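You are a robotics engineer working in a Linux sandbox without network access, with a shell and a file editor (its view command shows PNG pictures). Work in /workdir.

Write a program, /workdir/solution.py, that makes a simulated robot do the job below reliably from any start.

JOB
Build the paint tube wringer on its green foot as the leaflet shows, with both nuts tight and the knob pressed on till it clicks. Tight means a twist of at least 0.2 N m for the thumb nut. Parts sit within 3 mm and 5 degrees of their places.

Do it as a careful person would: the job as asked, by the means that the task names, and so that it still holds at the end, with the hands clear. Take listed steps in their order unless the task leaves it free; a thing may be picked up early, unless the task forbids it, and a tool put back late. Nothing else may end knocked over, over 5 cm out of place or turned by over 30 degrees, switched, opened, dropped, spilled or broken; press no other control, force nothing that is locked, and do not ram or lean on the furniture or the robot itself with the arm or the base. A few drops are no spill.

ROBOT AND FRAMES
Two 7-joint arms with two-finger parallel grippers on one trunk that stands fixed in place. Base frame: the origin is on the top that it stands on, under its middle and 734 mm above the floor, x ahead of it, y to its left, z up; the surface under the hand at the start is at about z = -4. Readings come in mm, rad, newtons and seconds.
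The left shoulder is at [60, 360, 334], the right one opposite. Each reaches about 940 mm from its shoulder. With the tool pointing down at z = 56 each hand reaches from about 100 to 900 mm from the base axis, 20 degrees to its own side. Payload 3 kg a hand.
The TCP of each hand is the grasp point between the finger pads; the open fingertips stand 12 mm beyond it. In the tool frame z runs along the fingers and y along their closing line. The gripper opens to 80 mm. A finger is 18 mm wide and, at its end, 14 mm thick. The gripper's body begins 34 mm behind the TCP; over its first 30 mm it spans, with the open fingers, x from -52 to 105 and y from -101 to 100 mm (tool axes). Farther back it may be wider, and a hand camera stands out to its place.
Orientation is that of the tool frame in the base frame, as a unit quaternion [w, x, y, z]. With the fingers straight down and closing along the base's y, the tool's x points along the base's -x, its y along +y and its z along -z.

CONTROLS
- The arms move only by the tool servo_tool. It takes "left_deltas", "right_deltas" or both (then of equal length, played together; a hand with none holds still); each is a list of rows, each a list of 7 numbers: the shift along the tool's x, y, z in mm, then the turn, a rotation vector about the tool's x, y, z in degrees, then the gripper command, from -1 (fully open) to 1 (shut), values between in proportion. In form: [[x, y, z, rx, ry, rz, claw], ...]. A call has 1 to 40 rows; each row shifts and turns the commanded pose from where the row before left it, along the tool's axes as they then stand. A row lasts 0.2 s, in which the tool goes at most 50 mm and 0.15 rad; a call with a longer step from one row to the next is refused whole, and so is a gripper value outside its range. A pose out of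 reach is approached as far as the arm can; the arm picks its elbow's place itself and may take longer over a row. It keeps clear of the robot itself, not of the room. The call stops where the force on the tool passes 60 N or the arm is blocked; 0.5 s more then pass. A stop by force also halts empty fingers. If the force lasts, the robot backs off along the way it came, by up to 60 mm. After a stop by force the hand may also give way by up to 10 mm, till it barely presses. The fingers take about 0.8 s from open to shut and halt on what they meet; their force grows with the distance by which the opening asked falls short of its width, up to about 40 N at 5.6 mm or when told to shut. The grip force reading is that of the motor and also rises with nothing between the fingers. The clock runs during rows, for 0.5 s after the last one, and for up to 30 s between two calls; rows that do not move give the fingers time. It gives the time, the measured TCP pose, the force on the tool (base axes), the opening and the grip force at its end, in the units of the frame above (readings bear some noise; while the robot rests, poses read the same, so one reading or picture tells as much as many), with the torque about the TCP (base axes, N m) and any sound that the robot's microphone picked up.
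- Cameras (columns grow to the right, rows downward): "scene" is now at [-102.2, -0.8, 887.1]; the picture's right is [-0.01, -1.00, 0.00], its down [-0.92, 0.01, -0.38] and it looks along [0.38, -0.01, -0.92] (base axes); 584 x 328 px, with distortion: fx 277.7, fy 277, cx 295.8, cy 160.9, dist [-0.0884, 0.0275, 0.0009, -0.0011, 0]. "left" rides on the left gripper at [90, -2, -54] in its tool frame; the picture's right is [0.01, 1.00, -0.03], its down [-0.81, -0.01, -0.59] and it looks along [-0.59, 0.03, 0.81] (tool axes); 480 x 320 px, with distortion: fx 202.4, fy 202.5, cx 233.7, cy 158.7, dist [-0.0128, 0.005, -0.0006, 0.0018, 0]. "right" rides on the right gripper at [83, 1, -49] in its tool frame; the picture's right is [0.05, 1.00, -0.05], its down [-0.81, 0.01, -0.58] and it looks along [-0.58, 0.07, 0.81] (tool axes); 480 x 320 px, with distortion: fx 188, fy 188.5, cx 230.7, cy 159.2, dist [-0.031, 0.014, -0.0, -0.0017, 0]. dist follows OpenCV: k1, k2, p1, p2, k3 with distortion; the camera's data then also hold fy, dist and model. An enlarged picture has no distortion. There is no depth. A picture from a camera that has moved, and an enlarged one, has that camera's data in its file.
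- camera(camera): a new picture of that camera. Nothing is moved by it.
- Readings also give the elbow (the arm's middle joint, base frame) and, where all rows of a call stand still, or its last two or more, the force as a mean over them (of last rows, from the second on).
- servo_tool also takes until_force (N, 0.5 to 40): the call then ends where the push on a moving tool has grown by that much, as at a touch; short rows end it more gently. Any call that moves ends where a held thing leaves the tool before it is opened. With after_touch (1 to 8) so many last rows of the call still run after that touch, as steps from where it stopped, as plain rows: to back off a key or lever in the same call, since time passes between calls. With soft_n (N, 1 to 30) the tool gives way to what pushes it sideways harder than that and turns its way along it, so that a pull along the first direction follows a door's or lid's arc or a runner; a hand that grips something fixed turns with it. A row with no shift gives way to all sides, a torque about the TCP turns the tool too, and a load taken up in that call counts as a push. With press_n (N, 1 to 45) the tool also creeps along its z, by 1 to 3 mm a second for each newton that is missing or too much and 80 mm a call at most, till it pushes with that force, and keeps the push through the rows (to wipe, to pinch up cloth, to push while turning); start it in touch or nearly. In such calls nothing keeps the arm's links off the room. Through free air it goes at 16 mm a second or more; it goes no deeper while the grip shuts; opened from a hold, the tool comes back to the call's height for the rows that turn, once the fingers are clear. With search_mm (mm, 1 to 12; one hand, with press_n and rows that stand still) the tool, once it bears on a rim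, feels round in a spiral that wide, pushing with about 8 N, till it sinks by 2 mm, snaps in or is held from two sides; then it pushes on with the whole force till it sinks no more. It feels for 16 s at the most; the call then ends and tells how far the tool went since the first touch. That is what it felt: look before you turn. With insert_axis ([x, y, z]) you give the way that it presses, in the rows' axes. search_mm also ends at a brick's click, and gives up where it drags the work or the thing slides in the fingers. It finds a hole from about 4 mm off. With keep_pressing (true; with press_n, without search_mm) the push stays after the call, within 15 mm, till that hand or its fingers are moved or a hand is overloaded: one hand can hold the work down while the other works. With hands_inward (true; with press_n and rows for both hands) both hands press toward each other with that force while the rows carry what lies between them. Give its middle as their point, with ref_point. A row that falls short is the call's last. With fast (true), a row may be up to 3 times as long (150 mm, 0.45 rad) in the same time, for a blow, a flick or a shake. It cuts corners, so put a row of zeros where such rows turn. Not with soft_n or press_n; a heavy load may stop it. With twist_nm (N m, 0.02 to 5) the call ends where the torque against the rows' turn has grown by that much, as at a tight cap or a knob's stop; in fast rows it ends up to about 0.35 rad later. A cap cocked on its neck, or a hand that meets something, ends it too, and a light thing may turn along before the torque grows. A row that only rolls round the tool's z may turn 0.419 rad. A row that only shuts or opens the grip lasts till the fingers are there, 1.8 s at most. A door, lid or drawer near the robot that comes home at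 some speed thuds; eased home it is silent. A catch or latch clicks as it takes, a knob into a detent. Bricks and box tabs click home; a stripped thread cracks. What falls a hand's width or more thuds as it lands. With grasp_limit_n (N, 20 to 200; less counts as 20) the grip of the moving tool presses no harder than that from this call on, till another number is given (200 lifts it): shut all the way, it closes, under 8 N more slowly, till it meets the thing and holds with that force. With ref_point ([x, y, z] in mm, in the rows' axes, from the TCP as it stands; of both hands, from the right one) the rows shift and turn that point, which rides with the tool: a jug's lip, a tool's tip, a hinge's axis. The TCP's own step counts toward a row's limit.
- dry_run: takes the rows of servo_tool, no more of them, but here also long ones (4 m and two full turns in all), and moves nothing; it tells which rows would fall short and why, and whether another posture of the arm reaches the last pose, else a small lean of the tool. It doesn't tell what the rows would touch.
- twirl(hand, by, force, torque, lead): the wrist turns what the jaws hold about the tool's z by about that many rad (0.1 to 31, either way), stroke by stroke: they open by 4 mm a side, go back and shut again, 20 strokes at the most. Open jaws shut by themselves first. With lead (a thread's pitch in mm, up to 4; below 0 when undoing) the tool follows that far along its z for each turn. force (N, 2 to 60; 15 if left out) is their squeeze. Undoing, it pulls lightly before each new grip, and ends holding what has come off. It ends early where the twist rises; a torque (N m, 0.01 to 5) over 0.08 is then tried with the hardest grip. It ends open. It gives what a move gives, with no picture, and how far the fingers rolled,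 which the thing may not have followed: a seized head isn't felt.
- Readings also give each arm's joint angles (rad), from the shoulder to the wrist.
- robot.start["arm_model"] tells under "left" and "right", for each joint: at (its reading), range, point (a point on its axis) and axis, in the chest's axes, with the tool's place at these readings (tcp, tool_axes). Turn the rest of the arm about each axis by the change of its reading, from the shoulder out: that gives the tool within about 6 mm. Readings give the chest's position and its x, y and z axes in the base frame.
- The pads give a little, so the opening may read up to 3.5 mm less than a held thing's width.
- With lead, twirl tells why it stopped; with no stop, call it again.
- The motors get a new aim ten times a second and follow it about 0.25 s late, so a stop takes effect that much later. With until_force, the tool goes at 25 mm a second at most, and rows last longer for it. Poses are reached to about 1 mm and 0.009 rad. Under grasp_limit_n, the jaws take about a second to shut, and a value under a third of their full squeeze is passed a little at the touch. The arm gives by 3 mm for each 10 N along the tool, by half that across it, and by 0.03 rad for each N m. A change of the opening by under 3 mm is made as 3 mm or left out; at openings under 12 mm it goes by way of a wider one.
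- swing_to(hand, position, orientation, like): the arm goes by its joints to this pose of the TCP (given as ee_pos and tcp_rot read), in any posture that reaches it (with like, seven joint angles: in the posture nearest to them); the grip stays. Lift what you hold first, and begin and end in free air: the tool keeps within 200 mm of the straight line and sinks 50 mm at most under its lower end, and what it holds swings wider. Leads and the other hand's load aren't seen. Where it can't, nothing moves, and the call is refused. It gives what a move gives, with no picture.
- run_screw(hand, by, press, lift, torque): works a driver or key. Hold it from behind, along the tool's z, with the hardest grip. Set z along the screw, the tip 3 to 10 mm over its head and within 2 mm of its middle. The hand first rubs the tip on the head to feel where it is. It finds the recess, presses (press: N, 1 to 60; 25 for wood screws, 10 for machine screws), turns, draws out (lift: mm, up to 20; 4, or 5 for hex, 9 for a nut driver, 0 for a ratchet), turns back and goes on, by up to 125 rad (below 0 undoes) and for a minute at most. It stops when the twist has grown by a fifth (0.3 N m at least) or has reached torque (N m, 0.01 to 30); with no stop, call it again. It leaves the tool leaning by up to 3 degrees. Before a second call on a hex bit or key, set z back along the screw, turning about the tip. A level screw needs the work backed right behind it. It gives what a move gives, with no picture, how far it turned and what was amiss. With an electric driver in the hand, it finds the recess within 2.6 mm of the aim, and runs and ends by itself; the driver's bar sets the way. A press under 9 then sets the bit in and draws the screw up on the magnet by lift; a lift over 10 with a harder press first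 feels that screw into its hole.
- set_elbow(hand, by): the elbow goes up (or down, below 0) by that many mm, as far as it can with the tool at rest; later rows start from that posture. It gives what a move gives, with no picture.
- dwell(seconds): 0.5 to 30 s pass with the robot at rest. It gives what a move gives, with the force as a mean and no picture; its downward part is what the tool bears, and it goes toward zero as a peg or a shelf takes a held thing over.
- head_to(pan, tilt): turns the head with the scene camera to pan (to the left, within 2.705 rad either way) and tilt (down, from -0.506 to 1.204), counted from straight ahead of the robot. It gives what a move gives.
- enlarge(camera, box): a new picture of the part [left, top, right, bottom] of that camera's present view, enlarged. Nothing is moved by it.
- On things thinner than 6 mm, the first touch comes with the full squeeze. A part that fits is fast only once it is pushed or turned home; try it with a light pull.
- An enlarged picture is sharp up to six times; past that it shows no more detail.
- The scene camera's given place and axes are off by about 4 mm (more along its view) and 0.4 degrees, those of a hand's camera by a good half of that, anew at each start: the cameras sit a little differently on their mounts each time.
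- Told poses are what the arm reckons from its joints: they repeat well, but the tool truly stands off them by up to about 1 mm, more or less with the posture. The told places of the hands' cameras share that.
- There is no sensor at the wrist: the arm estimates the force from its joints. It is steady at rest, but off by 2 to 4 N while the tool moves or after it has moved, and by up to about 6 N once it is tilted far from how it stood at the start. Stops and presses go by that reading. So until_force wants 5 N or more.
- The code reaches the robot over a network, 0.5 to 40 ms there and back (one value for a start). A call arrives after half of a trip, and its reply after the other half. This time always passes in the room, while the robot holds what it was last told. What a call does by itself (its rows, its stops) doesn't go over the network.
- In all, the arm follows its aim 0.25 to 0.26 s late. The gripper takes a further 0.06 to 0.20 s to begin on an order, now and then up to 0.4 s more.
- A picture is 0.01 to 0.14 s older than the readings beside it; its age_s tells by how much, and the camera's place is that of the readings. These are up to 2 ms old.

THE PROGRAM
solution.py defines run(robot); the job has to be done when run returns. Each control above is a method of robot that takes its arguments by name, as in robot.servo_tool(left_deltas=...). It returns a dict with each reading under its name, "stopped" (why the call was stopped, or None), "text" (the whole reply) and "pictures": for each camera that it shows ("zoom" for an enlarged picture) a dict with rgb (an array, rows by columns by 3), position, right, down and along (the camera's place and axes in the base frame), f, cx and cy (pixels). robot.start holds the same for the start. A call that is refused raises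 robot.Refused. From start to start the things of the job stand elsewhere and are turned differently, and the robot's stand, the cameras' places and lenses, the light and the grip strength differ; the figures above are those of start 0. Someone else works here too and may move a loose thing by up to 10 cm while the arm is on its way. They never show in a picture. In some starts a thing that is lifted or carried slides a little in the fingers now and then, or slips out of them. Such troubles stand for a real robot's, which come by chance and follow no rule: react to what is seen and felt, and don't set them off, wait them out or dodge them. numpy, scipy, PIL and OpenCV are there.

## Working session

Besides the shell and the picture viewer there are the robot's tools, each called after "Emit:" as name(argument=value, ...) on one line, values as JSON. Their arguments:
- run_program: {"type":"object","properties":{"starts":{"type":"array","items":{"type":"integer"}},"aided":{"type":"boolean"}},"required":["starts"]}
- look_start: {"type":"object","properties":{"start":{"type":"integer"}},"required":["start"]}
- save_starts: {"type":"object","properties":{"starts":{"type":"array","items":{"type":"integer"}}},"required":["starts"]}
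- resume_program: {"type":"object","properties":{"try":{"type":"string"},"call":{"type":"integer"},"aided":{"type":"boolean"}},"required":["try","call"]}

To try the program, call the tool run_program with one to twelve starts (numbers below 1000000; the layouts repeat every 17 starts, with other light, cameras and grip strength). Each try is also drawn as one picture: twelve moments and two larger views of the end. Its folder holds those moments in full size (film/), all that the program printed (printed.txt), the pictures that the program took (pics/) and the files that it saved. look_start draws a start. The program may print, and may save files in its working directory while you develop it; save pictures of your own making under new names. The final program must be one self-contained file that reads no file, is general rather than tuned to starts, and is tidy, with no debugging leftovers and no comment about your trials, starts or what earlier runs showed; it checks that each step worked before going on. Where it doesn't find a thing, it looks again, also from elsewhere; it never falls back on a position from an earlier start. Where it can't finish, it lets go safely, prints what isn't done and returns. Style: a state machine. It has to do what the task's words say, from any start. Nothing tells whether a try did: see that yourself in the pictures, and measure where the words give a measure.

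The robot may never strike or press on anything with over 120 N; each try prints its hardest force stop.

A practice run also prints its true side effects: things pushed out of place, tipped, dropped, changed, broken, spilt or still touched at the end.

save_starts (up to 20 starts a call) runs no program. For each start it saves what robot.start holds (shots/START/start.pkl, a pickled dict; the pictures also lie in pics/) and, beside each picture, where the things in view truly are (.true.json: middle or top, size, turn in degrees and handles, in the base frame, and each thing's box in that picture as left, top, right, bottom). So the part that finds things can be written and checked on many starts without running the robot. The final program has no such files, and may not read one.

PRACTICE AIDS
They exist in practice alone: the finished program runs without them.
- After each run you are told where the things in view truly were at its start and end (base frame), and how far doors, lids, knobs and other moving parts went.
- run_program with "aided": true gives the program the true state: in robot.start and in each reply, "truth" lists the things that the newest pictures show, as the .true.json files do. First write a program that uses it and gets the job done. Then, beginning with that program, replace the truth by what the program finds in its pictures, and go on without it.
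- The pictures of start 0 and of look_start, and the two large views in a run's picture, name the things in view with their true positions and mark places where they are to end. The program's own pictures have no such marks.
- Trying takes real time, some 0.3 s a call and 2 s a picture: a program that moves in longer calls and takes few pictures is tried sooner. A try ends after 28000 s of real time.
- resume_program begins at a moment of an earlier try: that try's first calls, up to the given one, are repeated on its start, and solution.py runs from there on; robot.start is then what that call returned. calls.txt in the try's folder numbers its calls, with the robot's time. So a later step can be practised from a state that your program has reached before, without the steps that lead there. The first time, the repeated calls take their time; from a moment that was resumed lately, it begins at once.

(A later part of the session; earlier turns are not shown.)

```bash
cd /workdir; cat src/g_room.py src/f_robot.py src/e_arm.py
```

```text
# ---------------------------------------------------------------------------------------- the scene

class Thing:
    """The foot or a part, as last seen."""

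    def __init__(self, kind, pose, scale, seat=None):
        self.kind, self.pose, self.scale, self.seat = kind, pose, scale, seat
        self.shape, self.half = kind.shape.scaled(scale), scale * np.array(kind.half)
        self.radius = np.linalg.norm(self.shape.edges[:, :3], axis=1).max()
        self.support = 0.0          # how well the pictures bear it out
        self.way = None             # if it is stuck on the posts or the shaft, the way that it comes off
        self.failed_grasps = []     # hand and pose
        self.may_wait = False       # it is known that it can still be picked when its turn comes

    @property
    def place(self):
        return self.pose[:3, 3]

    def solids(self):
        return self.shape.at(self.pose)

    def corners(self):
        return np.vstack([solid.corners() for solid in self.solids()])

    def skin(self, pose, spacing):
        return np.vstack([solid.skin(spacing) for solid in self.shape.at(pose)])

    def core(self, pose):
        return 0.7 * self.skin(pose, 5) + 0.3 * pose[:3, 3]

    def bottom(self, pose):
        return self.skin(pose, 5)[:, 2].min()

    def turned_like(self, pose, like):
        """Of the poses that are as good as this one, the one that is turned most like the other."""
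        return max((pose @ symmetry for symmetry in self.kind.symmetries),
                   key=lambda twin: np.sum(twin[:3, :3] * like[:3, :3]))

    def is_near(self, pose, mm, degrees):
        """Whether it lies that near the pose; a round thing may be turned about its axis at will."""
        twin = self.turned_like(self.pose, pose)
        if self.kind.is_round:
            return distance(twin, pose) < mm and twin[:3, 2] @ pose[:3, 2] > math.cos(degrees * DEG)
        return distance(twin, pose) < mm and angle_between(twin, pose) < degrees * DEG


class Room:
    """All that is known to stand about the robot. Clutter is what is seen but not recognised, such as the boards."""

    def __init__(self, hands):
        self.hands, self.table, self.scale = hands, -4.0, 1.0
        self.foot, self.things, self.backdrop, self.clutter = None, [], [], []
        self.decoys = []            # what the head took for a part, but a hand did not
        self.stand = [rod(0, 0, 58, -20, 62, 20), box((-130, -33, 60), (82, 33, 118), 20),
                      Solid(shift(-50, 0, 340) @ turn(-12.3 * DEG * Y), (22, 22, 240), True, 15),
                      box((-200, -110, 560), (-20, 110, 1000))]
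        for x, y, z in (hand.arm.shoulder for hand in hands):
            self.stand += [box((x - 160, y - 97, -20), (x + 97, y + 97, 1))]
            self.stand += [rod(x, y, radius, 0, top, 27) for radius, top in ((73, 30), (67, 85), (61, z))]
            self.stand += [box((x - 155, y - side, 0), (x + 18, y + side, top), 27)
                           for side, top in ((95, 20), (87, 55), (80, 95))]

    def solids(self, *without):
        """Everything on the table but these things."""
        things = [thing for thing in [self.foot, *self.things] if thing and thing not in without]
        return self.stand + self.backdrop + [solid for thing in things for solid in thing.solids()]

    def tall(self):
        return self.stand + self.backdrop + self.foot.solids()

    def blockers(self, eye, *without):
        """What may hide something from a camera at the eye."""
        arms = [solid for hand in self.hands if np.linalg.norm(hand.camera.told[:3, 3] - eye) > 50
                for solid in hand.solids(hand.posture)]
        return [solid for solid in self.solids(*without) + arms if solid.gap(eye) + solid.berth > 0]

    def grid(self, radius, step):
        """Points on the table, in front of the robot and within that radius of the foot."""
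        ticks = np.arange(-radius, radius + 1, step)
        points = np.array([(x, y, 0) for x in ticks for y in ticks if math.hypot(x, y) <= radius])
        points = points + (*self.foot.place[:2], self.table)
        return points[(points[:, 0] > -40) & (points[:, 0] < self.foot.place[0] + 380)]

    def levels(self, kind, place):
        """The heights on which such a part may rest at the place, the likeliest first."""
        on_foot = gaps(np.array([*place[:2], self.table]), self.foot.solids()) < 3
        return [self.foot.place[2]] * int(on_foot) + [self.table + level for level in kind.levels]

    def other(self, hand):
        return self.hands[hand is self.hands[0]]

    def loose(self, kind=None):
        return [thing for thing in self.things if not thing.seat and kind in (None, thing.kind)]

    def strays(self):
        """The loose things that lie on the foot or hang on what is built, the highest first."""
        column = Solid(self.foot.pose, (*self.foot.half[:2], 2 * STUD_TOP))
        things = [thing for thing in self.loose() if gaps(thing.core(thing.pose), [column]) < 0]
        return sorted(things, key=lambda thing: -thing.place[2])

    def next_things(self):
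        """The things of which one is to be taken next."""
        return self.strays()[:1] or self.loose(self.open_seats()[0].kind)

    def goal(self, seat):
        return self.foot.pose @ nudged(seat.pose, (self.scale - 1) * seat.pose[:3, 3])

    def way(self, seat):
        return self.foot.pose[:3, :3] @ seat.way

    def open_seats(self):
        taken = [thing.seat for thing in self.things]
        return [seat for seat in SEATS if seat not in taken]

    def needs(self, kind):
        return sum(seat.kind is kind for seat in self.open_seats())

    def missing(self):
        """The kinds of which too few are known."""
        return [seat.kind for seat in self.open_seats() if len(self.loose(seat.kind)) < self.needs(seat.kind)]

    def with_moved(self, thing, pose):
        """The room as it would be with the thing at that pose, and the thing there."""
        room, moved = copy.copy(self), Thing(thing.kind, pose, thing.scale)
        room.things = [moved if other is thing else other for other in self.things]
        return room, moved

    def at_turn_of(self, thing):
        """The room as it will be at the thing's last seat, and that seat."""
        seats = self.open_seats()
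        last = max(k for k, seat in enumerate(seats) if seat.kind is thing.kind)
        used = [seat.kind for seat in seats[:last]]
        later = copy.copy(self)
        later.things = [other for other in self.things if other is thing or other.seat or other.kind not in used]
        later.things += [Thing(seat.kind, self.goal(seat), self.scale, seat) for seat in seats[:last]]
        return later, seats[last]

# ---------------------------------------------------------------------------------------- the robot

WIDE_OPEN = 80.0
LIGHT_GRIP, FULL_GRIP = 20, 200     # limits of the squeeze, N
THREAD_PITCH, NUT_TORQUE, LEAST_TORQUE = 1.0, 0.35, 0.25    # mm, N m, N m
PARKED = np.array([-0.7, -0.8, 0, 2.5, 0, 1.44, -0.5])


def told_pose(picture):
    return frame(np.transpose([picture["right"], picture["down"], picture["along"]]), picture["position"])


class Camera:
    """Takes enlarged pictures. `error` leads from the camera's told pose to its true one."""

    def __init__(self, robot, name, picture):
        self.robot, self.name = robot, name
        self.told, self.error = told_pose(picture), np.eye(4)
        self.size = np.array(np.shape(picture["rgb"])[1::-1], float)
        self.lens = np.array([[picture["f"], 0, picture["cx"]],
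                              [0, picture.get("fy", picture["f"]), picture["cy"]], [0, 0, 1]], float)
        self.distortion = np.array(picture.get("dist", np.zeros(5)), float)

    def pixels(self, points):
        local = apply(inverse(self.told @ self.error), points)
        local[:, 2] = np.maximum(local[:, 2], 0.4 * np.hypot(local[:, 0], local[:, 1]) + 1)
        return cv2.projectPoints(local, np.zeros(3), np.zeros(3), self.lens, self.distortion)[0][:, 0]

    def covers(self, point):
        pixel = self.pixels([point])[0]
        return bool(((pixel > 8) & (pixel < self.size - 8)).all())

    def look(self, points=None, margin=0.0):
        """A view of the points with that margin round them, or of all that the camera sees."""
        middle, half = self.size / 2, self.size / 2
        if points is not None:
            around = np.reshape(points, (-1, 1, 3)) + margin * np.vstack([np.eye(3), -np.eye(3)]) @ self.told[:3, :3].T
            pixels = np.clip(self.pixels(around.reshape(-1, 3)), 0, self.size)
            half = half * max(1 / 6, *np.ptp(pixels, axis=0) / self.size)
            middle = np.clip((pixels.min(0) + pixels.max(0)) / 2, half, self.size - half)
        corners = np.clip([middle - half, middle + half], 0, self.size)
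        picture = self.robot.enlarge(camera=self.name, box=corners.ravel().tolist())["pictures"]["zoom"]
        return View(picture, self.told @ self.error @ inverse(self.told) @ told_pose(picture))


class Hand:
    """One arm with its gripper and camera, and its latest readings."""

    def __init__(self, robot, name):
        start = robot.start
        self.robot, self.name, self.side = robot, name, 1 if name == "left" else -1
        chest = frame(np.transpose(start["chest axes"]), start["chest position"])
        self.arm = Arm(start["arm_model"][name], chest, self.side)
        self.camera = Camera(robot, name, start["pictures"][name])
        self.mount = inverse(self.pose_in(start)) @ self.camera.told
        self.body = gripper_solids(self.mount)
        self.claw, self.parked = -1.0, PARKED
        self.handicap = 0.0     # the cost of working with this hand if its camera sees badly
        self.barred = []        # postures that the arm would not take
        self.clicked = False    # a click has been heard
        self.read(start)
        self.aim = self.pose

    def pose_in(self, reply):
        w, x, y, z = reply[f"{self.name}_tcp_rot"]
        return frame(Rotation.from_quat([x, y, z, w]).as_matrix(), reply[f"{self.name}_ee_pos"])

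    def read(self, reply):
        self.pose = self.pose_in(reply)
        self.posture = np.array(reply[f"{self.name}_joint angles"], float)
        self.force = np.array(reply[f"{self.name}_wrist_force"], float)
        self.width = float(reply[f"{self.name}_width"])
        self.camera.told = self.pose @ self.mount
        self.clicked |= bool(re.search(r"^heard.*(snap|click)", reply.get("text", ""), re.MULTILINE))
        return reply

    @property
    def burden(self):
        """The added cost of working with this hand."""
        return self.handicap + len(self.barred)

    def solids(self, posture, berth=0.0):
        tool = self.arm.tool(posture[None])[0]
        return ([Ball(*ball) for ball in self.arm.balls(posture[None])[0] + (0, 0, 0, berth)]
                + [solid.moved(tool) for solid in finger_solids(self.width) + self.body])

    @functools.lru_cache(maxsize=None)
    def skin(self, width, spacing):
        """Points on the fingers and points on the rest of the gripper, in the tool frame."""
        return (np.vstack([solid.skin(0.7 * spacing) for solid in finger_solids(width)]),
                np.vstack([solid.skin(spacing) for solid in self.body]))

    def servo(self, rows, **options):
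        rows = [[*map(float, row), self.claw] for row in rows]
        return self.read(self.robot.servo_tool(**{f"{self.name}_deltas": rows}, **options))

    def move(self, target, speed=100.0, **options):
        """Moves the tool straight to the target; tells whether it came there without a stop."""
        step = target[:3, 3] - self.aim[:3, 3]
        rotation = turn_between(self.aim, target) @ self.aim[:3, :3]
        count = math.ceil(5 * max(np.linalg.norm(step), 200 * np.linalg.norm(rotation)) / speed)
        count = min(max(count, 1), 40)
        reply = self.servo([[*step @ (self.aim @ turn(rotation * k / count))[:3, :3] / count,
                             *rotation / DEG / count] for k in range(count)], **options)
        arrived = not reply["stopped"] and distance(self.pose, target) < 5
        held_back = not reply["stopped"] and np.linalg.norm(self.force) > 14
        self.aim = target if arrived or held_back else self.pose
        return arrived

    def swing(self, posture, pose=None, halvings=3):
        """Goes by the joints to the posture, in shorter steps if need be; tells whether it came there."""
        pose = self.arm.tool(posture[None])[0] if pose is None else pose
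        x, y, z, w = Rotation.from_matrix(pose[:3, :3]).as_quat().tolist()
        try:
            reply = self.read(self.robot.swing_to(hand=self.name, position=pose[:3, 3].tolist(),
                                                  orientation=[w, x, y, z], like=posture.tolist()))
        except self.robot.Refused:
            print('   from', self.posture, 'to', posture, pose[:3, 3].round())  # DEV
            return (halvings > 0 and self.swing((self.posture + posture) / 2, None, halvings - 1)
                    and self.swing(posture, pose, halvings - 1))
        arrived = not reply["stopped"] and distance(self.pose, pose) < 5
        self.aim = pose if arrived else self.pose
        return arrived

    def feel_in(self, direction, force, width=3):
        """Feels that widely for the hole with what the hand holds, and pushes that on with that force."""
        axis = (direction @ self.pose[:3, :3]).tolist()
        self.servo(np.zeros((2, 6)), press_n=force, search_mm=width, insert_axis=axis)
        self.aim = self.pose

    def twirl(self, angle, squeeze):
        """Screws the nut between the jaws on, or off; tells why that stopped, if it did."""
        reply = self.read(self.robot.twirl(hand=self.name, by=angle, lead=math.copysign(THREAD_PITCH, angle),
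                                           force=squeeze, torque=NUT_TORQUE))
        self.aim = self.pose
        print('   twirl', [l for l in reply['text'].split('\n') if 'roll' in l], self.width)  # DEV
        return reply["stopped"]

    def set_jaws(self, width, force=FULL_GRIP):
        self.claw = float(np.clip(1 - 2 * width / WIDE_OPEN, -1, 1))
        return self.servo(np.zeros((3, 6)), grasp_limit_n=force)

    def rest(self):
        return self.read(self.robot.dwell(seconds=0.5))

    def in_view(self):
        """The parts of the gripper that stand before its camera."""
        return [solid.moved(self.pose) for solid in finger_solids(self.width) + self.body[:1]]

    def look(self, points=None, margin=0.0):
        return self.camera.look(points, margin).behind(self.in_view())

    def calibrate(self):
        """Finds the camera's error from where it sees the open fingers; tells whether that worked."""
        pads = pads_shape(WIDE_OPEN)
        views = [self.camera.look(apply(self.pose, (0, side * (WIDE_OPEN / 2 + 5), 3)), 22) for side in (-1, 1)]
        along = self.camera.told[:3, 2]
        seeds = [nudged(self.pose, depth * along) for depth in np.linspace(-9, 9, 7)]
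        seeds = [seed for view in views for seed in slide(pads, seeds, view, 9, normal=along, count=7)]
        score, seen = best_fit(pads, seeds, views, doubts(3, 0.15), reach=2.0)
        print('   pads', round(score, 2), views[0].rgb.mean().round())  # DEV
        if score < 0.65:
            return False
        self.camera.error = inverse(self.mount) @ inverse(seen) @ self.camera.told @ self.camera.error
        self.body = gripper_solids(self.mount @ self.camera.error)
        self.skin.cache_clear()
        return True


# ---------------------------------------------------------------------------------------- the arms

def spins(axis, angles):
    """Rotation matrices about one axis."""
    cross = np.cross(np.eye(3), axis)
    angles = np.asarray(angles)[..., None, None]
    return np.eye(3) + np.sin(angles) * cross + (1 - np.cos(angles)) * (cross @ cross)


def angle_about(axis, source, target):
    """The turn about the axis that brings source nearest to target."""
    return np.arctan2(np.cross(source, target) @ axis,
                      (source * target).sum(-1) - (source @ axis) * (target @ axis))


def two_angles(outer, inner, source, target, branch):
    """The turns about two axes at right angles that bring source to target, or NaN."""
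    a, b = target @ outer, source @ inner
    rest = (target * target).sum(-1) - a * a - b * b
    between = (a[..., None] * outer + b[..., None] * inner
               + (branch * np.sqrt(np.where(rest < 0, np.nan, rest)))[..., None] * np.cross(outer, inner))
    return angle_about(outer, between, target), angle_about(inner, source, between)


def balls(a, b, radius, count):
    """A row of balls from a to b, each as x, y, z, radius."""
    return np.column_stack([np.linspace(a, b, count), np.full(count, radius)])


class Arm:
    """One arm's kinematics. A posture is its seven joint angles; methods take arrays of postures."""

    def __init__(self, model, chest, side):
        self.rest, self.limits = np.array(model["at"]), np.array(model["range"])
        self.points = apply(chest, model["point"])
        self.axes = unit(np.array(model["axis"]) @ chest[:3, :3].T)
        self.rest_tool = chest @ frame(np.transpose(model["tool_axes"]), model["tcp"])
        shoulder, _, upper, elbow, wrist, _, flange = self.points
        fore = self.axes[4] * np.sign((wrist - elbow) @ self.axes[4])
        hinge, down = -side * self.axes[5], self.rest_tool[:3, 2]
        self.shoulder = shoulder
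        self.links = [
            (1, balls(shoulder - 65 * self.axes[1], shoulder + 65 * self.axes[1], 64, 3)),
            (2, balls(0.75 * shoulder + 0.25 * upper, 0.2 * shoulder + 0.8 * upper, 64, 4)),
            (3, balls(elbow - 55 * self.axes[3], elbow + 55 * self.axes[3], 60, 3)),
            (4, balls(wrist - 320 * fore, wrist - 200 * fore, 60, 3)),
            (4, balls(wrist - 160 * fore + 50 * hinge, wrist + 78 * hinge, 52, 4)),
            (5, balls(wrist + 5 * hinge, flange - 112 * down, 55, 3)),
            (6, balls(flange - 142 * down, flange - 37 * down, 47, 4))]

    def motions(self, postures):
        """How each link is moved from where it rests."""
        motion, result = np.eye(4), []
        for axis, point, angles in zip(self.axes, self.points, (postures - self.rest).T):
            step = np.tile(np.eye(4), (len(postures), 1, 1))
            step[:, :3, :3] = spins(axis, angles)
            step[:, :3, 3] = point - step[:, :3, :3] @ point
            motion = motion @ step
            result.append(motion)
        return result

    def tool(self, postures):
        return self.motions(postures)[-1] @ self.rest_tool

    def balls(self, postures):
        motions = self.motions(postures)
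        return np.concatenate([moved_balls(motions[link], row) for link, row in self.links], 1)

    def postures(self, pose, margin=0.05):
        """Postures that put the tool at the pose, the most comfortable first."""
        last, wrist_branch, shoulder_branch = (grid.ravel() for grid in np.meshgrid(
            np.linspace(*self.limits[6], 120) - self.rest[6], (-1, 1), (-1, 1)))
        axes, (shoulder, _, _, elbow, wrist, _, flange) = self.axes, self.points
        whole = pose @ inverse(self.rest_tool)
        six = whole[:3, :3] @ spins(axes[6], -last)
        span = apply(whole, flange) + six @ (wrist - flange) - shoulder
        upper, fore = np.linalg.norm(shoulder - elbow), np.linalg.norm(wrist - elbow)
        cosine = (upper ** 2 + fore ** 2 - (span ** 2).sum(1)) / (2 * upper * fore)
        fold = angle_about(axes[3], wrist - elbow, shoulder - elbow)
        fourth = fold - np.sign(fold) * np.arccos(np.where(np.abs(cosine) > 1, np.nan, cosine))
        fifth, sixth = two_angles(axes[4], axes[5], -np.einsum("nji,nj->ni", six, span),
                                  spins(axes[3], -fourth) @ (shoulder - elbow) + elbow - wrist, wrist_branch)
        three = six @ spins(axes[5], -sixth) @ spins(axes[4], -fifth) @ spins(axes[3], -fourth)
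        first, second = two_angles(axes[0], axes[1], axes[2], three @ axes[2], shoulder_branch)
        third = angle_about(axes[2], axes[1], spins(axes[1], -second) @ spins(axes[0], -first) @ three @ axes[1])
        low, high = self.limits.T
        found = np.column_stack([first, second, third, fourth, fifth, sixth, last]) + self.rest
        found = low + (found[np.isfinite(found).all(1)] - low) % (2 * math.pi)
        found = found[((found > low + margin) & (found < high - margin)).all(1)]
        return found[np.argsort(self.strain(found))]

    def strain(self, postures):
        """Grows with a twisted arm, a wrist that is turned over, and joints near their stops."""
        room = np.minimum(postures - self.limits[:, 0], self.limits[:, 1] - postures)
        turned_over = np.maximum(np.abs(postures[:, 4]) - 1.2, 0) * (postures[:, 5] < 0.6)
        return (postures ** 2 @ (0.15, 0, 0.4, 0, 0.25, 0, 0) + 7 * turned_over
                + 12 * (np.maximum(0.35 - room, 0) ** 2).sum(1))


def moved_balls(poses, row):
    """The balls at each of the poses."""
    middles = np.einsum("nij,kj->nki", poses[:, :3, :3], row[:, :3]) + poses[:, None, :3, 3]
    return np.concatenate([middles, np.broadcast_to(row[:, 3:], (len(poses), len(row), 1))], 2)
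```

```bash
cd /workdir; cat lg.sh; ls runs/040_start72 | head -30; grep -n "Hitch\|ASIDE\|DROP" runs/040_start72/log.txt | head -50
```

```text
#!/bin/bash
# lg.sh run from to
awk -v a=$2 -v b=$3 '/^\[[0-9]+ /{n=substr($1,2)+0; p=(n>=a&&n<=b)} p' runs/$1/log.txt | cut -c1-${4:-190}
calls.txt
d001_foot0.jpg
d002_foot0.jpg
d003_foot0.jpg
d004_foot0.jpg
d005_head0.jpg
d006_scan_blue0.jpg
d007_scan_red0.jpg
d008_scan_black0.jpg
d009_scan_black0.jpg
d010_scan_black0.jpg
d011_scan_steel0.jpg
d012_scan_steel0.jpg
d013_scan_steel0.jpg
d014_scan_red0.jpg
d015_scan_brass0.jpg
d016_scan_brass0.jpg
d017_scan_black0.jpg
d018_scan_black0.jpg
d019_scan_green0.jpg
d020_scan_black0.jpg
d021_scan_black0.jpg
d022_scan_brass0.jpg
d023_scan_brass0.jpg
d024_scan_black0.jpg
d025_part0.jpg
d026_near0.jpg
d027_held0.jpg
d028_held0.jpg
d029_foot0.jpg
81:Hitch: the drive roller needs another grasp.
133:   DROP spacer block [ 96. 217. 120.]
134:Hitch: the spacer block slipped out of the fingers.
237:   DROP bridge plate [  83. -175.  149.]
239:Hitch: the bridge plate slipped out of the fingers.
255:Hitch: the fingers did not come round the bridge plate.
313:   DROP thumb nut [-35. -45. 142.]
315:Hitch: the thumb nut slipped out of the fingers.
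326:Hitch: no hand can get at the thumb nut.
330:Hitch: no hand has room over the thumb nut.
335:Hitch: no hand can get at the thumb nut.
339:Hitch: no hand has room over the thumb nut.
344:Hitch: no hand can get at the thumb nut.
348:Hitch: no hand has room over the thumb nut.
353:Hitch: no hand can get at the thumb nut.
357:Hitch: no hand has room over the thumb nut.
362:Hitch: no hand can get at the thumb nut.
366:Hitch: no hand has room over the thumb nut.
371:Hitch: no hand can get at the thumb nut.
375:Hitch: no hand has room over the thumb nut.
```

```bash
cd /workdir; cat src/h_sight.py src/zz_dev.py drop.py
```

```text
# ---------------------------------------------------------------------------------------- finding things

LEAST_SUPPORT = 0.48    # for a thing where it is expected
FAIR_SUPPORT = 0.6      # for a new thing
GOOD_SUPPORT = 0.75     # past this, no other pose is tried
PARTS_WITHIN = 570.0    # of the foot


def disc(pixels):
    return cv2.getStructuringElement(cv2.MORPH_ELLIPSE, (int(pixels) | 1,) * 2)


class Overview:
    """A wide view of the table, split up by colour. What is known is left out, but for the foot."""

    def __init__(self, room, view):
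        self.room, self.view = room, view
        self.density = view.pixels_per_mm(view.on_level(view.size / 2, room.table))
        image = cv2.GaussianBlur(view.rgb.astype(np.float32), (0, 0), 1.0)
        image += 0.03 * image.mean()
        grey = image.mean(2)
        low, high = np.percentile(grey, (50, 85))
        image /= np.median(image[(grey >= low) & (grey <= high)], axis=0)
        red, blue, light = np.log(image[..., 0] / image[..., 1]), np.log(image[..., 2] / image[..., 1]), image.max(2)
        ground = ndimage.grey_closing(cv2.medianBlur(light[::4, ::4].copy(), 5), max(int(42 * self.density), 3))
        light /= np.maximum(cv2.resize(ground, light.shape[::-1]), 0.6)
        self.masks = {"brass": (blue < -0.42) & (red > -0.1) & (red < 0.5),
                      "red": (red > 0.42) & (blue > -0.4),
                      "blue": (red < -0.2) & (blue > 0.28),
                      "green": (red < -0.2) & (np.abs(blue) < 0.22),
                      "black": (light < 0.52) & (np.abs(red) < 0.15) & (blue - red > -0.1),
                      "any": (np.log(light) / 0.42) ** 2 + (red / 0.17) ** 2 + (blue / 0.3) ** 2 > 1}
        self.grid = np.stack(np.meshgrid(*(np.arange(1, size, 3) for size in view.size)), -1)
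        self.floor = view.on_level(self.grid.reshape(-1, 2), room.table)
        self.unknown = np.ones(len(self.floor), bool)
        self.leave_out(room.blockers(view.eye, room.foot))

    def leave_out(self, solids):
        self.unknown &= in_sight(self.view.eye, self.floor, self.view.behind(solids).blockers, 4.0)

    def keep_within(self, place, radius):
        self.unknown &= np.linalg.norm(self.floor[:, :2] - place[:2], axis=1) < radius

    def unknown_mask(self):
        return cv2.resize(np.uint8(self.unknown).reshape(self.grid.shape[:2]), self.view.size.tolist())

    def patches(self, colour, thinnest, smallest, largest):
        """The pixels of each patch of that colour with an area (mm²) in that range, the largest first."""
        mask = cv2.morphologyEx(self.masks[colour] & self.unknown_mask(), cv2.MORPH_CLOSE, disc(4 * self.density + 1))
        mask = cv2.morphologyEx(mask, cv2.MORPH_OPEN, disc(thinnest * self.density))
        count, labels = cv2.connectedComponents(mask)
        found = []
        for pixels in (np.argwhere(labels == label)[:, ::-1] for label in range(1, count)):
            area = len(pixels) / self.view.pixels_per_mm(self.view.on_level(pixels.mean(0), self.room.table)) ** 2
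            if smallest < area < largest:
                found.append(pixels)
        return sorted(found, key=len, reverse=True)

    def leads(self, kind):
        """Places where such a part may lie. Bare steel has no colour of its own, so its edges have to tell."""
        view, part = self.view, Thing(kind, np.eye(4), self.room.scale)
        level = self.room.table + kind.levels[0] + 12
        if kind.colour in self.masks:
            patches = self.patches(kind.colour, 4, 0.12 * part.radius ** 2 + 50, 4.5 * part.radius ** 2 + 2500)
            return [view.on_level(pixels.mean(0), level) for pixels in patches]
        step = max(1, round(1.5 * self.density))
        charts = view.nearness(step) * self.unknown_mask()[::step, ::step]
        charts -= 0.5 * charts.mean(0)
        middle = view.on_level(view.size / 2, level)
        scores = np.zeros(charts.shape[1:], np.float32)
        for pose in resting_poses(part, kind.ups[0], view, middle, level - 12):
            points, tangents = part.shape.outline(apply(inverse(pose), view.eye))
            pixels, ahead = (view.project(apply(pose, points + k * tangents)) - view.project(middle) for k in (0, 1))
            directions = np.round(np.arctan2(*(ahead - pixels).T[::-1]) * 8 / math.pi + 4).astype(int) % 8
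            total = sum(np.roll(charts[direction], (-row, -column), (0, 1))
                        for direction, (column, row) in zip(directions, np.round(pixels / step).astype(int)))
            scores = np.maximum(scores, total / len(points))
        scores *= self.unknown_mask()[::step, ::step]
        peaks = np.argwhere((scores == ndimage.maximum_filter(scores, 21)) & (scores > 0.2))
        peaks = sorted(peaks, key=lambda peak: -scores[tuple(peak)])[:3]
        return [view.on_level(step * peak[::-1], level) for peak in peaks]

    def has_its_colour(self, thing):
        """Whether the thing's colour shows where it is taken to be. If its edges fit well, a little will do."""
        if thing.kind.colour not in self.masks:
            return True
        columns, rows = np.clip(self.view.project(thing.core(thing.pose)), 0, self.view.size - 1).astype(int).T
        unknown = self.unknown_mask()[rows, columns]
        share = self.masks[thing.kind.colour][rows, columns] @ unknown.astype(float) / max(unknown.sum(), 1)
        return share > (0.15 if thing.support > GOOD_SUPPORT else 0.4)

    def clutter(self):
        """Low boxes round the larger patches that differ from the table."""
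        for pixels in self.patches("any", 12, 900, 60000):
            (x, y), size, degrees = cv2.minAreaRect(np.float32(self.view.on_level(pixels, self.room.table + 7)[:, :2]))
            yield Solid(shift(x, y, self.room.table) @ turn(degrees * DEG * Z), (size[0] / 2, size[1] / 2, 8))


def resting_poses(thing, up, view, place, level):
    """The thing with that side up on that level, turned every way, where the view shows the place."""
    kind = thing.kind
    tipped = turn(np.cross(up, Z) * math.pi / 2 if up[2] == 0 else X * math.pi * (up[2] < 0))
    base = shift(*view.on_level(view.project(place), level - thing.bottom(tipped)))
    repeats = sum(np.allclose(symmetry[:3, :3] @ up, up) for symmetry in kind.symmetries)
    angles = np.linspace(0, 2 * math.pi / repeats, math.ceil(1.6 * thing.radius / repeats), endpoint=False)
    return [base @ turn(angle * Z) @ tipped for angle in angles]


def match(thing, view, seed_groups, reach, doubt):
    """The best sighting of the thing, starting from the best seeds of each group. It can't be inside another."""
    found = []
    for seed in (seed for group in seed_groups for seed in slide(thing.shape, group, view, reach, count=4)):
        score, pose = best_fit(thing.shape, [seed], [view], doubt, unseen=0.3)
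        core = thing.core(pose)
        inside = sum(solid.gap(core) + solid.berth < 0 for solid in view.blockers if solid.half.min() > 4.5) > 0
        found.append((score - 2 * max(np.mean(inside) - 0.15, 0), pose))
    return best_of(found)


def match_near(thing, view, pose):
    seeds = [[nudged(pose, rise * Z, angle * DEG * Z) for angle in range(-12, 13, 3)] for rise in (-5, 0, 5)]
    return match(thing, view, seeds, 14, doubts(5, (2, 2, 4)))


def right_way_up(thing, view, sighting):
    """The sighting, or that of the thing turned over if this explains clearly more edges."""
    other = match_near(thing, view, sighting[1] @ turn(math.pi * X))
    counts = [len(view.trace(thing.shape, pose)[0]) for _, pose in (sighting, other)]
    return other if (other[0] - 0.33) * counts[1] > (sighting[0] - 0.3) * counts[0] else sighting


def recognise(thing, view, place, reach, levels):
    """The best sighting of the thing near the place, on whichever face, or else leaning on something."""
    found = []
    for up in thing.kind.ups:
        groups = [resting_poses(thing, up, view, place, level) for level in levels]
        score, pose = match(thing, view, groups, reach, doubts((4, 4, 3), (1, 1, 4)))
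        found.append((score - 0.04 * bool(found), pose))
    if 0.3 < best_of(found)[0] < GOOD_SUPPORT:
        tilts = DEG * np.array(list(itertools.product(range(-21, 22, 7), range(-21, 22, 7), (-7, 0, 7))))
        groups = [[nudged(pose, 4 * Z, tilt) for tilt in tilts] for _, pose in found]
        score, pose = match(thing, view, groups, 8, doubts(4, 5))
        found.append((score - 0.1, pose))
    return best_of(found)


def relocate(room, thing, look):
    """Measures a loose thing near where it was seen; gives the view, or None if it isn't there."""
    view = look(thing.corners(), 16)
    view = view.behind(room.blockers(view.eye, thing))
    score, pose = match_near(thing, view, thing.pose)
    if score < GOOD_SUPPORT:
        other = recognise(thing, view, thing.place, 20, room.levels(thing.kind, thing.place))
        score, pose = match_near(thing, view, other[1]) if other[0] > score + 0.06 else (score, pose)
    score, pose = right_way_up(thing, view, (score, pose))
    note('part', Thing(thing.kind, pose, thing.scale), [view], score, thing.pose)  # DEV
    if score < LEAST_SUPPORT:
        return None
    thing.pose, thing.support = thing.turned_like(pose, thing.pose), score
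    return view


def locate_held(thing, tool, view):
    """The best sighting of a held thing, which may have slid or turned between the pads."""
    doubt = doubts((1.5, 0.5, 1.5), (1, 4, 1), axes=tool)
    best = best_of(best_fit(thing.shape, [thing.pose], [view], doubt, reach, unseen=0.2) for reach in (1.0, 3.0))
    pads = tool @ shift(z=PAD_MIDDLE)
    for step in (2.0, 5.0):
        if best[0] < GOOD_SUPPORT:
            angles = [angle for angle in step * np.arange(-9, 10) / thing.radius if abs(angle) < 0.2 * step]
            seeds = [pads @ shift(step * x, 0, step * z) @ turn(angle * Y) @ inverse(pads) @ thing.pose
                     for x in range(-3, 4) for z in range(-3, 4) for angle in angles]
            seeds = slide(thing.shape, seeds, view, step / 2, normal=view.pose[:3, 2], count=10)
            score, pose = best_fit(thing.shape, seeds, [view], doubt, reach=2.0, unseen=0.2)
            best = best_of([best, (score - 0.04 - 0.02 * step, pose)])
    return best


def scan(room, look, overview):
    """Adds the parts that the overview shows to the room. `look` takes the enlarged views."""
    kinds = list(dict.fromkeys(seat.kind for seat in room.open_seats()))
    for colour in ("blue", "red", "brass", "black", "green", "steel"):
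        alike = [kind for kind in kinds if kind.colour == colour]
        if colour == FOOT.colour:
            overview.leave_out(room.foot.solids())
        if not alike or (colour == "steel" and alike[0] not in room.missing()):
            continue
        for place in overview.leads(alike[0]):
            guesses = [Thing(kind, shift(*place), room.scale) for kind in alike]
            radius = max(guess.radius for guess in guesses)
            view = look(place, 1.3 * radius + 10)
            view = view.behind(room.blockers(view.eye), place, 2 * radius)
            for guess in guesses:
                levels = room.levels(guess.kind, place)[:1 if view.eye[2] > 500 else None]
                guess.support, guess.pose = recognise(guess, view, place, 6 + 0.4 * radius, levels)
            best = max(guesses, key=lambda guess: guess.support)
            note('scan_'+colour, best, [view], [guess.support for guess in guesses] + [overview.has_its_colour(best)])  # DEV
            if (best.support > FAIR_SUPPORT and overview.has_its_colour(best)
                    and all(gaps(best.place, thing.solids()) > 3 for thing in room.things)):
                room.things.append(best)
                overview.leave_out(best.solids())
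    for kind in kinds:
        for thing in sorted(room.loose(kind), key=lambda thing: -thing.support)[room.needs(kind):]:
            if thing.support < GOOD_SUPPORT:
                room.things.remove(thing)


def find_foot(room, look, overview):
    """The foot, if the overview shows it."""
    for pixels in overview.patches("green", 6, 2500, 40000)[:4]:
        place = overview.view.on_level(pixels.mean(0), room.table + 12)
        view = look(place + 40 * Z, 125)
        view = view.behind(room.blockers(view.eye))
        found = []
        for scale in (0.92, 0.96, 1.0, 1.04, 1.08):
            foot = Thing(FOOT, shift(*place), scale)
            seeds = resting_poses(foot, Z, view, place, room.table)
            for seed in slide(foot.shape, [seed for seed in seeds if seed[0, 0] > 0], view, 55, count=2, grain=1.2):
                pose, growth = fit(foot.shape, seed, [view], doubts((5, 5, 0), (0, 0, 3), 0.03), 5.0)
                found.append((support(foot.shape.scaled(growth), pose, [view]), pose, scale * growth))
        score, pose, scale = best_of(found)
        note('foot', Thing(FOOT, pose, scale), [view], [score, scale])  # DEV
        if score > LEAST_SUPPORT:
            return Thing(FOOT, pose, scale)
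    return None


def find_backdrop(room, look):
    """The leaflet behind the foot, the wall at its back, and bounds that keep the arms out of the rest of the room."""
    guess = shift(room.foot.place[0] + 190, room.foot.place[1], room.table)
    view = look(apply(guess, [(-110, -350, 0), (-110, 350, 0), (260, 0, 290)]))
    view = view.behind(room.blockers(view.eye))
    seeds = [guess @ turn(angle * DEG * Z) @ turn(-60 * DEG * Y) for angle in range(-18, 19, 3)]
    found = []
    for shape in (LEAFLET.scaled(scale) for scale in np.arange(0.88, 1.13, 0.04)):
        for seed in slide(shape, seeds, view, 160, count=2, grain=3.0):
            pose, growth = fit(shape, seed, [view], doubts((15, 15, 3), (0.5, 0.5, 3), 0.03), 12.0)
            found.append((support(shape.scaled(growth), pose, [view], 3.0), shape.scaled(growth), pose))
    score, shape, pose = best_of(found)
    print('   leaflet', round(score, 2), ps(pose), shape.solids[0].half)  # DEV
    sheet, = shape.at(pose) if score > LEAST_SUPPORT else LEAFLET.at(seeds[len(seeds) // 2])
    wall = frame(room.foot.pose[:3, :3], apply(sheet.pose, sheet.half * (1, 0, -1)) * (1, 1, 0))
    solids = [Solid(sheet.pose, sheet.half, berth=5), box((0, -1500, 0), (300, 1500, 1400)).moved(wall)]
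    for side in (-1, 1):
        bound = max(side * room.foot.place[1], 130) + PARTS_WITHIN + 120
        solids += [box((-200, side * (PARTS_WITHIN + 120), 0), (0, side * 1500, 290)).moved(wall),
                   box((-900, side * bound, 0), (1000, side * (bound + 500), 1400))]
    return solids


import sys,time,pickle,os; sys.path.insert(0,'/workdir')
np.set_printoptions(precision=2,suppress=True,linewidth=200)
ps=lambda P:'%s %s'%(P[:3,3].round(1),Rotation.from_matrix(P[:3,:3]).as_rotvec(degrees=True).round(1))
COUNT=[0,0]
OUT=['.',True]
def note(tag,thing,views,extra=None,old=None):
    COUNT[0]+=1; pose=thing.pose
    if old is not None: old=thing.turned_like(old,pose)
    if OUT[1]: print('   %03d %s %s'%(COUNT[0],tag,thing.kind.name),ps(pose) if old is None else 'd %s %s'%((pose[:3,3]-old[:3,3]).round(1),(turn_between(old,pose)/DEG).round(1)),'sup',*['%.2f/%d'%(support(thing.shape,pose,[v]),len(v.trace(thing.shape,pose)[0])) for v in views],'' if extra is None else np.round(extra,3),flush=True)
    if OUT[0]=='.': pickle.dump(dict(tag=tag,kind=[k for k,v in globals().items() if v is thing.kind][0],pose=pose,scale=thing.scale,old=old,extra=extra,views=[dict(png=cv2.imencode('.png',v.rgb)[1],f=v.f,cx=v.centre[0],cy=v.centre[1],pose=v.pose,blockers=[(isinstance(b,Ball),b.pose,b.half,b.is_round) for b in v.blockers]) for v in views]),open('n%03d.pkl'%COUNT[0],'wb'))
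    for i,v in enumerate(views):
        im=np.uint8(np.clip(v.rgb[...,::-1]*max(1,110/v.rgb.mean()),0,255)).copy()
        for u in v.trace(thing.shape,pose)[1]: cv2.circle(im,tuple(np.round(u*8).astype(int).tolist()),4,(0,255,0),-1,cv2.LINE_AA,3)
        cv2.imwrite(OUT[0]+'/d%03d_%s%d.jpg'%(COUNT[0],tag,i),im)
class Proxy:
    def __init__(s,r): s.__dict__['r']=r
    def __getattr__(s,n):
        a=getattr(s.r,n)
        if n in('start','Refused'): return a
        def f(**k):
            COUNT[1]+=1
            try: r=a(**k)
            except s.r.Refused as e: print('   REFUSED',n,e); raise
            s.__dict__['last']=r
            if r.get('stopped'): print('   STOP',n,r['stopped'])
            for l in r['text'].split('\n'):
                if 'sound' in l or 'heard' in l: print('   ',l)
            return r
        return f
def save(job,state):
    class P(pickle.Pickler):
        def persistent_id(s,o):
            if isinstance(o,Proxy): return 'robot'
            if isinstance(o,Seat): return 'SEATS[%d]'%SEATS.index(o)
            if isinstance(o,Kind): return [k for k,v in globals().items() if v is o][0]
            if getattr(o,'__qualname__','').startswith('Planner.'): return o.__qualname__
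            if isinstance(o,type) and globals().get(o.__name__) is o: return o.__name__
    P(open('job%04d.pkl'%COUNT[1],'wb')).dump((job,state.__name__))
def restore(path,robot):
    class U(pickle.Unpickler):
        def persistent_load(s,k): return robot if k=='robot' else eval(k)
    job,name=U(open(path,'rb')).load(); return job,getattr(job,name)
def trace(job,state):
    n=state.__name__
    print('[%d %.0fs] %s'%(COUNT[1],time.time()-T0,n),*([job.seat.name if job.seat else 'ASIDE '+job.thing.kind.name,job.thing.place.round(),job.plan.hand.name,'cost %.1f lean %.0f'%(job.plan.cost,lean_of(job.plan.reach.pose)/DEG)] if n=='approach' else []),flush=True)
    if n in('choose','align','tighten','survey','recover','check'):
        v=job.first_view; job.first_view=None; save(job,state); job.first_view=v
T0=time.time()
def run(robot):
    rb=Proxy(robot)
    if 'RESUME' in globals():
        job,state=restore(RESUME,rb); COUNT[1]=int(RESUME[-8:-4])
    else: job=Job(rb); state=job.prepare
    try: job.run(state)
    except Exception:
        import traceback; traceback.print_exc(file=sys.stdout); LOG.append('CRASH '+traceback.format_exc()[-500:])
    open('log.txt','w').write(''.join(BUF)); _print('%.0fs %d calls;'%(time.time()-T0,COUNT[1]),' | '.join('%s x%d'%(g[0],len(g)) if len(g)>1 else g[0] for g in (list(g) for _,g in itertools.groupby(LOG,lambda l:l.split('] ')[-1])))[-900:])
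import builtins,io
_print=builtins.print; BUF=[]; LOG=[]
def print(*a,**k):
    if __name__=='devsol': return _print(*a,**k)
    f=io.StringIO(); _print(*a,file=f); t=f.getvalue(); BUF.append(t); open('log.txt','a').write(t)
    if t.startswith(('Hitch','Not done','The wr')) or 'ASIDE' in t: LOG.append('[%d] '%COUNT[1]+t.strip().replace('Hitch: ',''))
# dev-only recovery drill: lets a part go on purpose, as a slip would
DROP=globals().get('DROP',0.4); DROPKINDS=(SADDLE,SPACER,TOP_BLOCK,PLATE,NUT)
RNG=np.random.default_rng()
_grasp,_travel,_align=Job.grasp,Job.travel,Job.align
def let_go(job,velocity):
    h=job.hand; v=velocity@h.pose[:3,:3]*0.2; spin=RNG.uniform(-8,8)
    c=1-2*(h.width+7)/WIDE_OPEN; print('   DROP',job.thing.kind.name,apply(inverse(job.room.foot.pose),h.pose[:3,3]).round()); LOG.append('[%d] DROP'%COUNT[1])
    h.read(job.robot.servo_tool(**{h.name+'_deltas':[[*map(float,v),0,spin,0,c]]*2}))
    h.aim=h.pose; h.set_jaws(h.width+7); h.set_jaws(0); job.thing.pose=h.pose@job.grip; job.feel_hold()
def grasp(job):
    r=_grasp(job); job.drop=None
    if job.thing.kind in DROPKINDS and job.hitches<.4 and not job.shifts and RNG.random()<DROP:
        if RNG.random()<.4:
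            job.hand.move(nudged(job.hand.aim,-job.reach.way_out*RNG.uniform(.2,.6)),70); let_go(job,50*unit(job.reach.way_out))
        else: job.drop=RNG.uniform(.1,.85)
    return r
def travel(job,hand,posture,pose=None):
    if job.grip is not None and hand is job.hand and getattr(job,'drop',None):
        share,job.drop=job.drop,None; route=Planner(job.room,hand,job.thing).route(posture,job.grip)
        if route:
            k,f=divmod(share*len(route),1)
            for q in route[:int(k)]: hand.swing(q)
            q=hand.posture+f*(route[int(k)]-hand.posture); q2=q+.01*(route[int(k)]-q); hand.swing(q); job.feel_hold()
            a,b=hand.arm.tool(np.array([q,q2]))[:,:3,3]; let_go(job,40*unit(b-a))
    return _travel(job,hand,posture,pose)
def align(job):
    if job.seat.kind in (DRIVE_ROLLER,TOP_ROLLER) and not job.misses and RNG.random()<.5: job.offset=RNG.choice([-1,1])
    return _align(job)
_release=Job.release
def release(job):
    if getattr(job,'offset',0) and job.seat:
        print('   OFFSET',job.offset); job.hand.move(nudged(job.hand.aim,2.5*job.offset*job.room.foot.pose[:3,1]),8,until_force=8); job.offset=0
    _release(job)
Job.grasp,Job.travel,Job.align,Job.release=grasp,travel,align,release
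```

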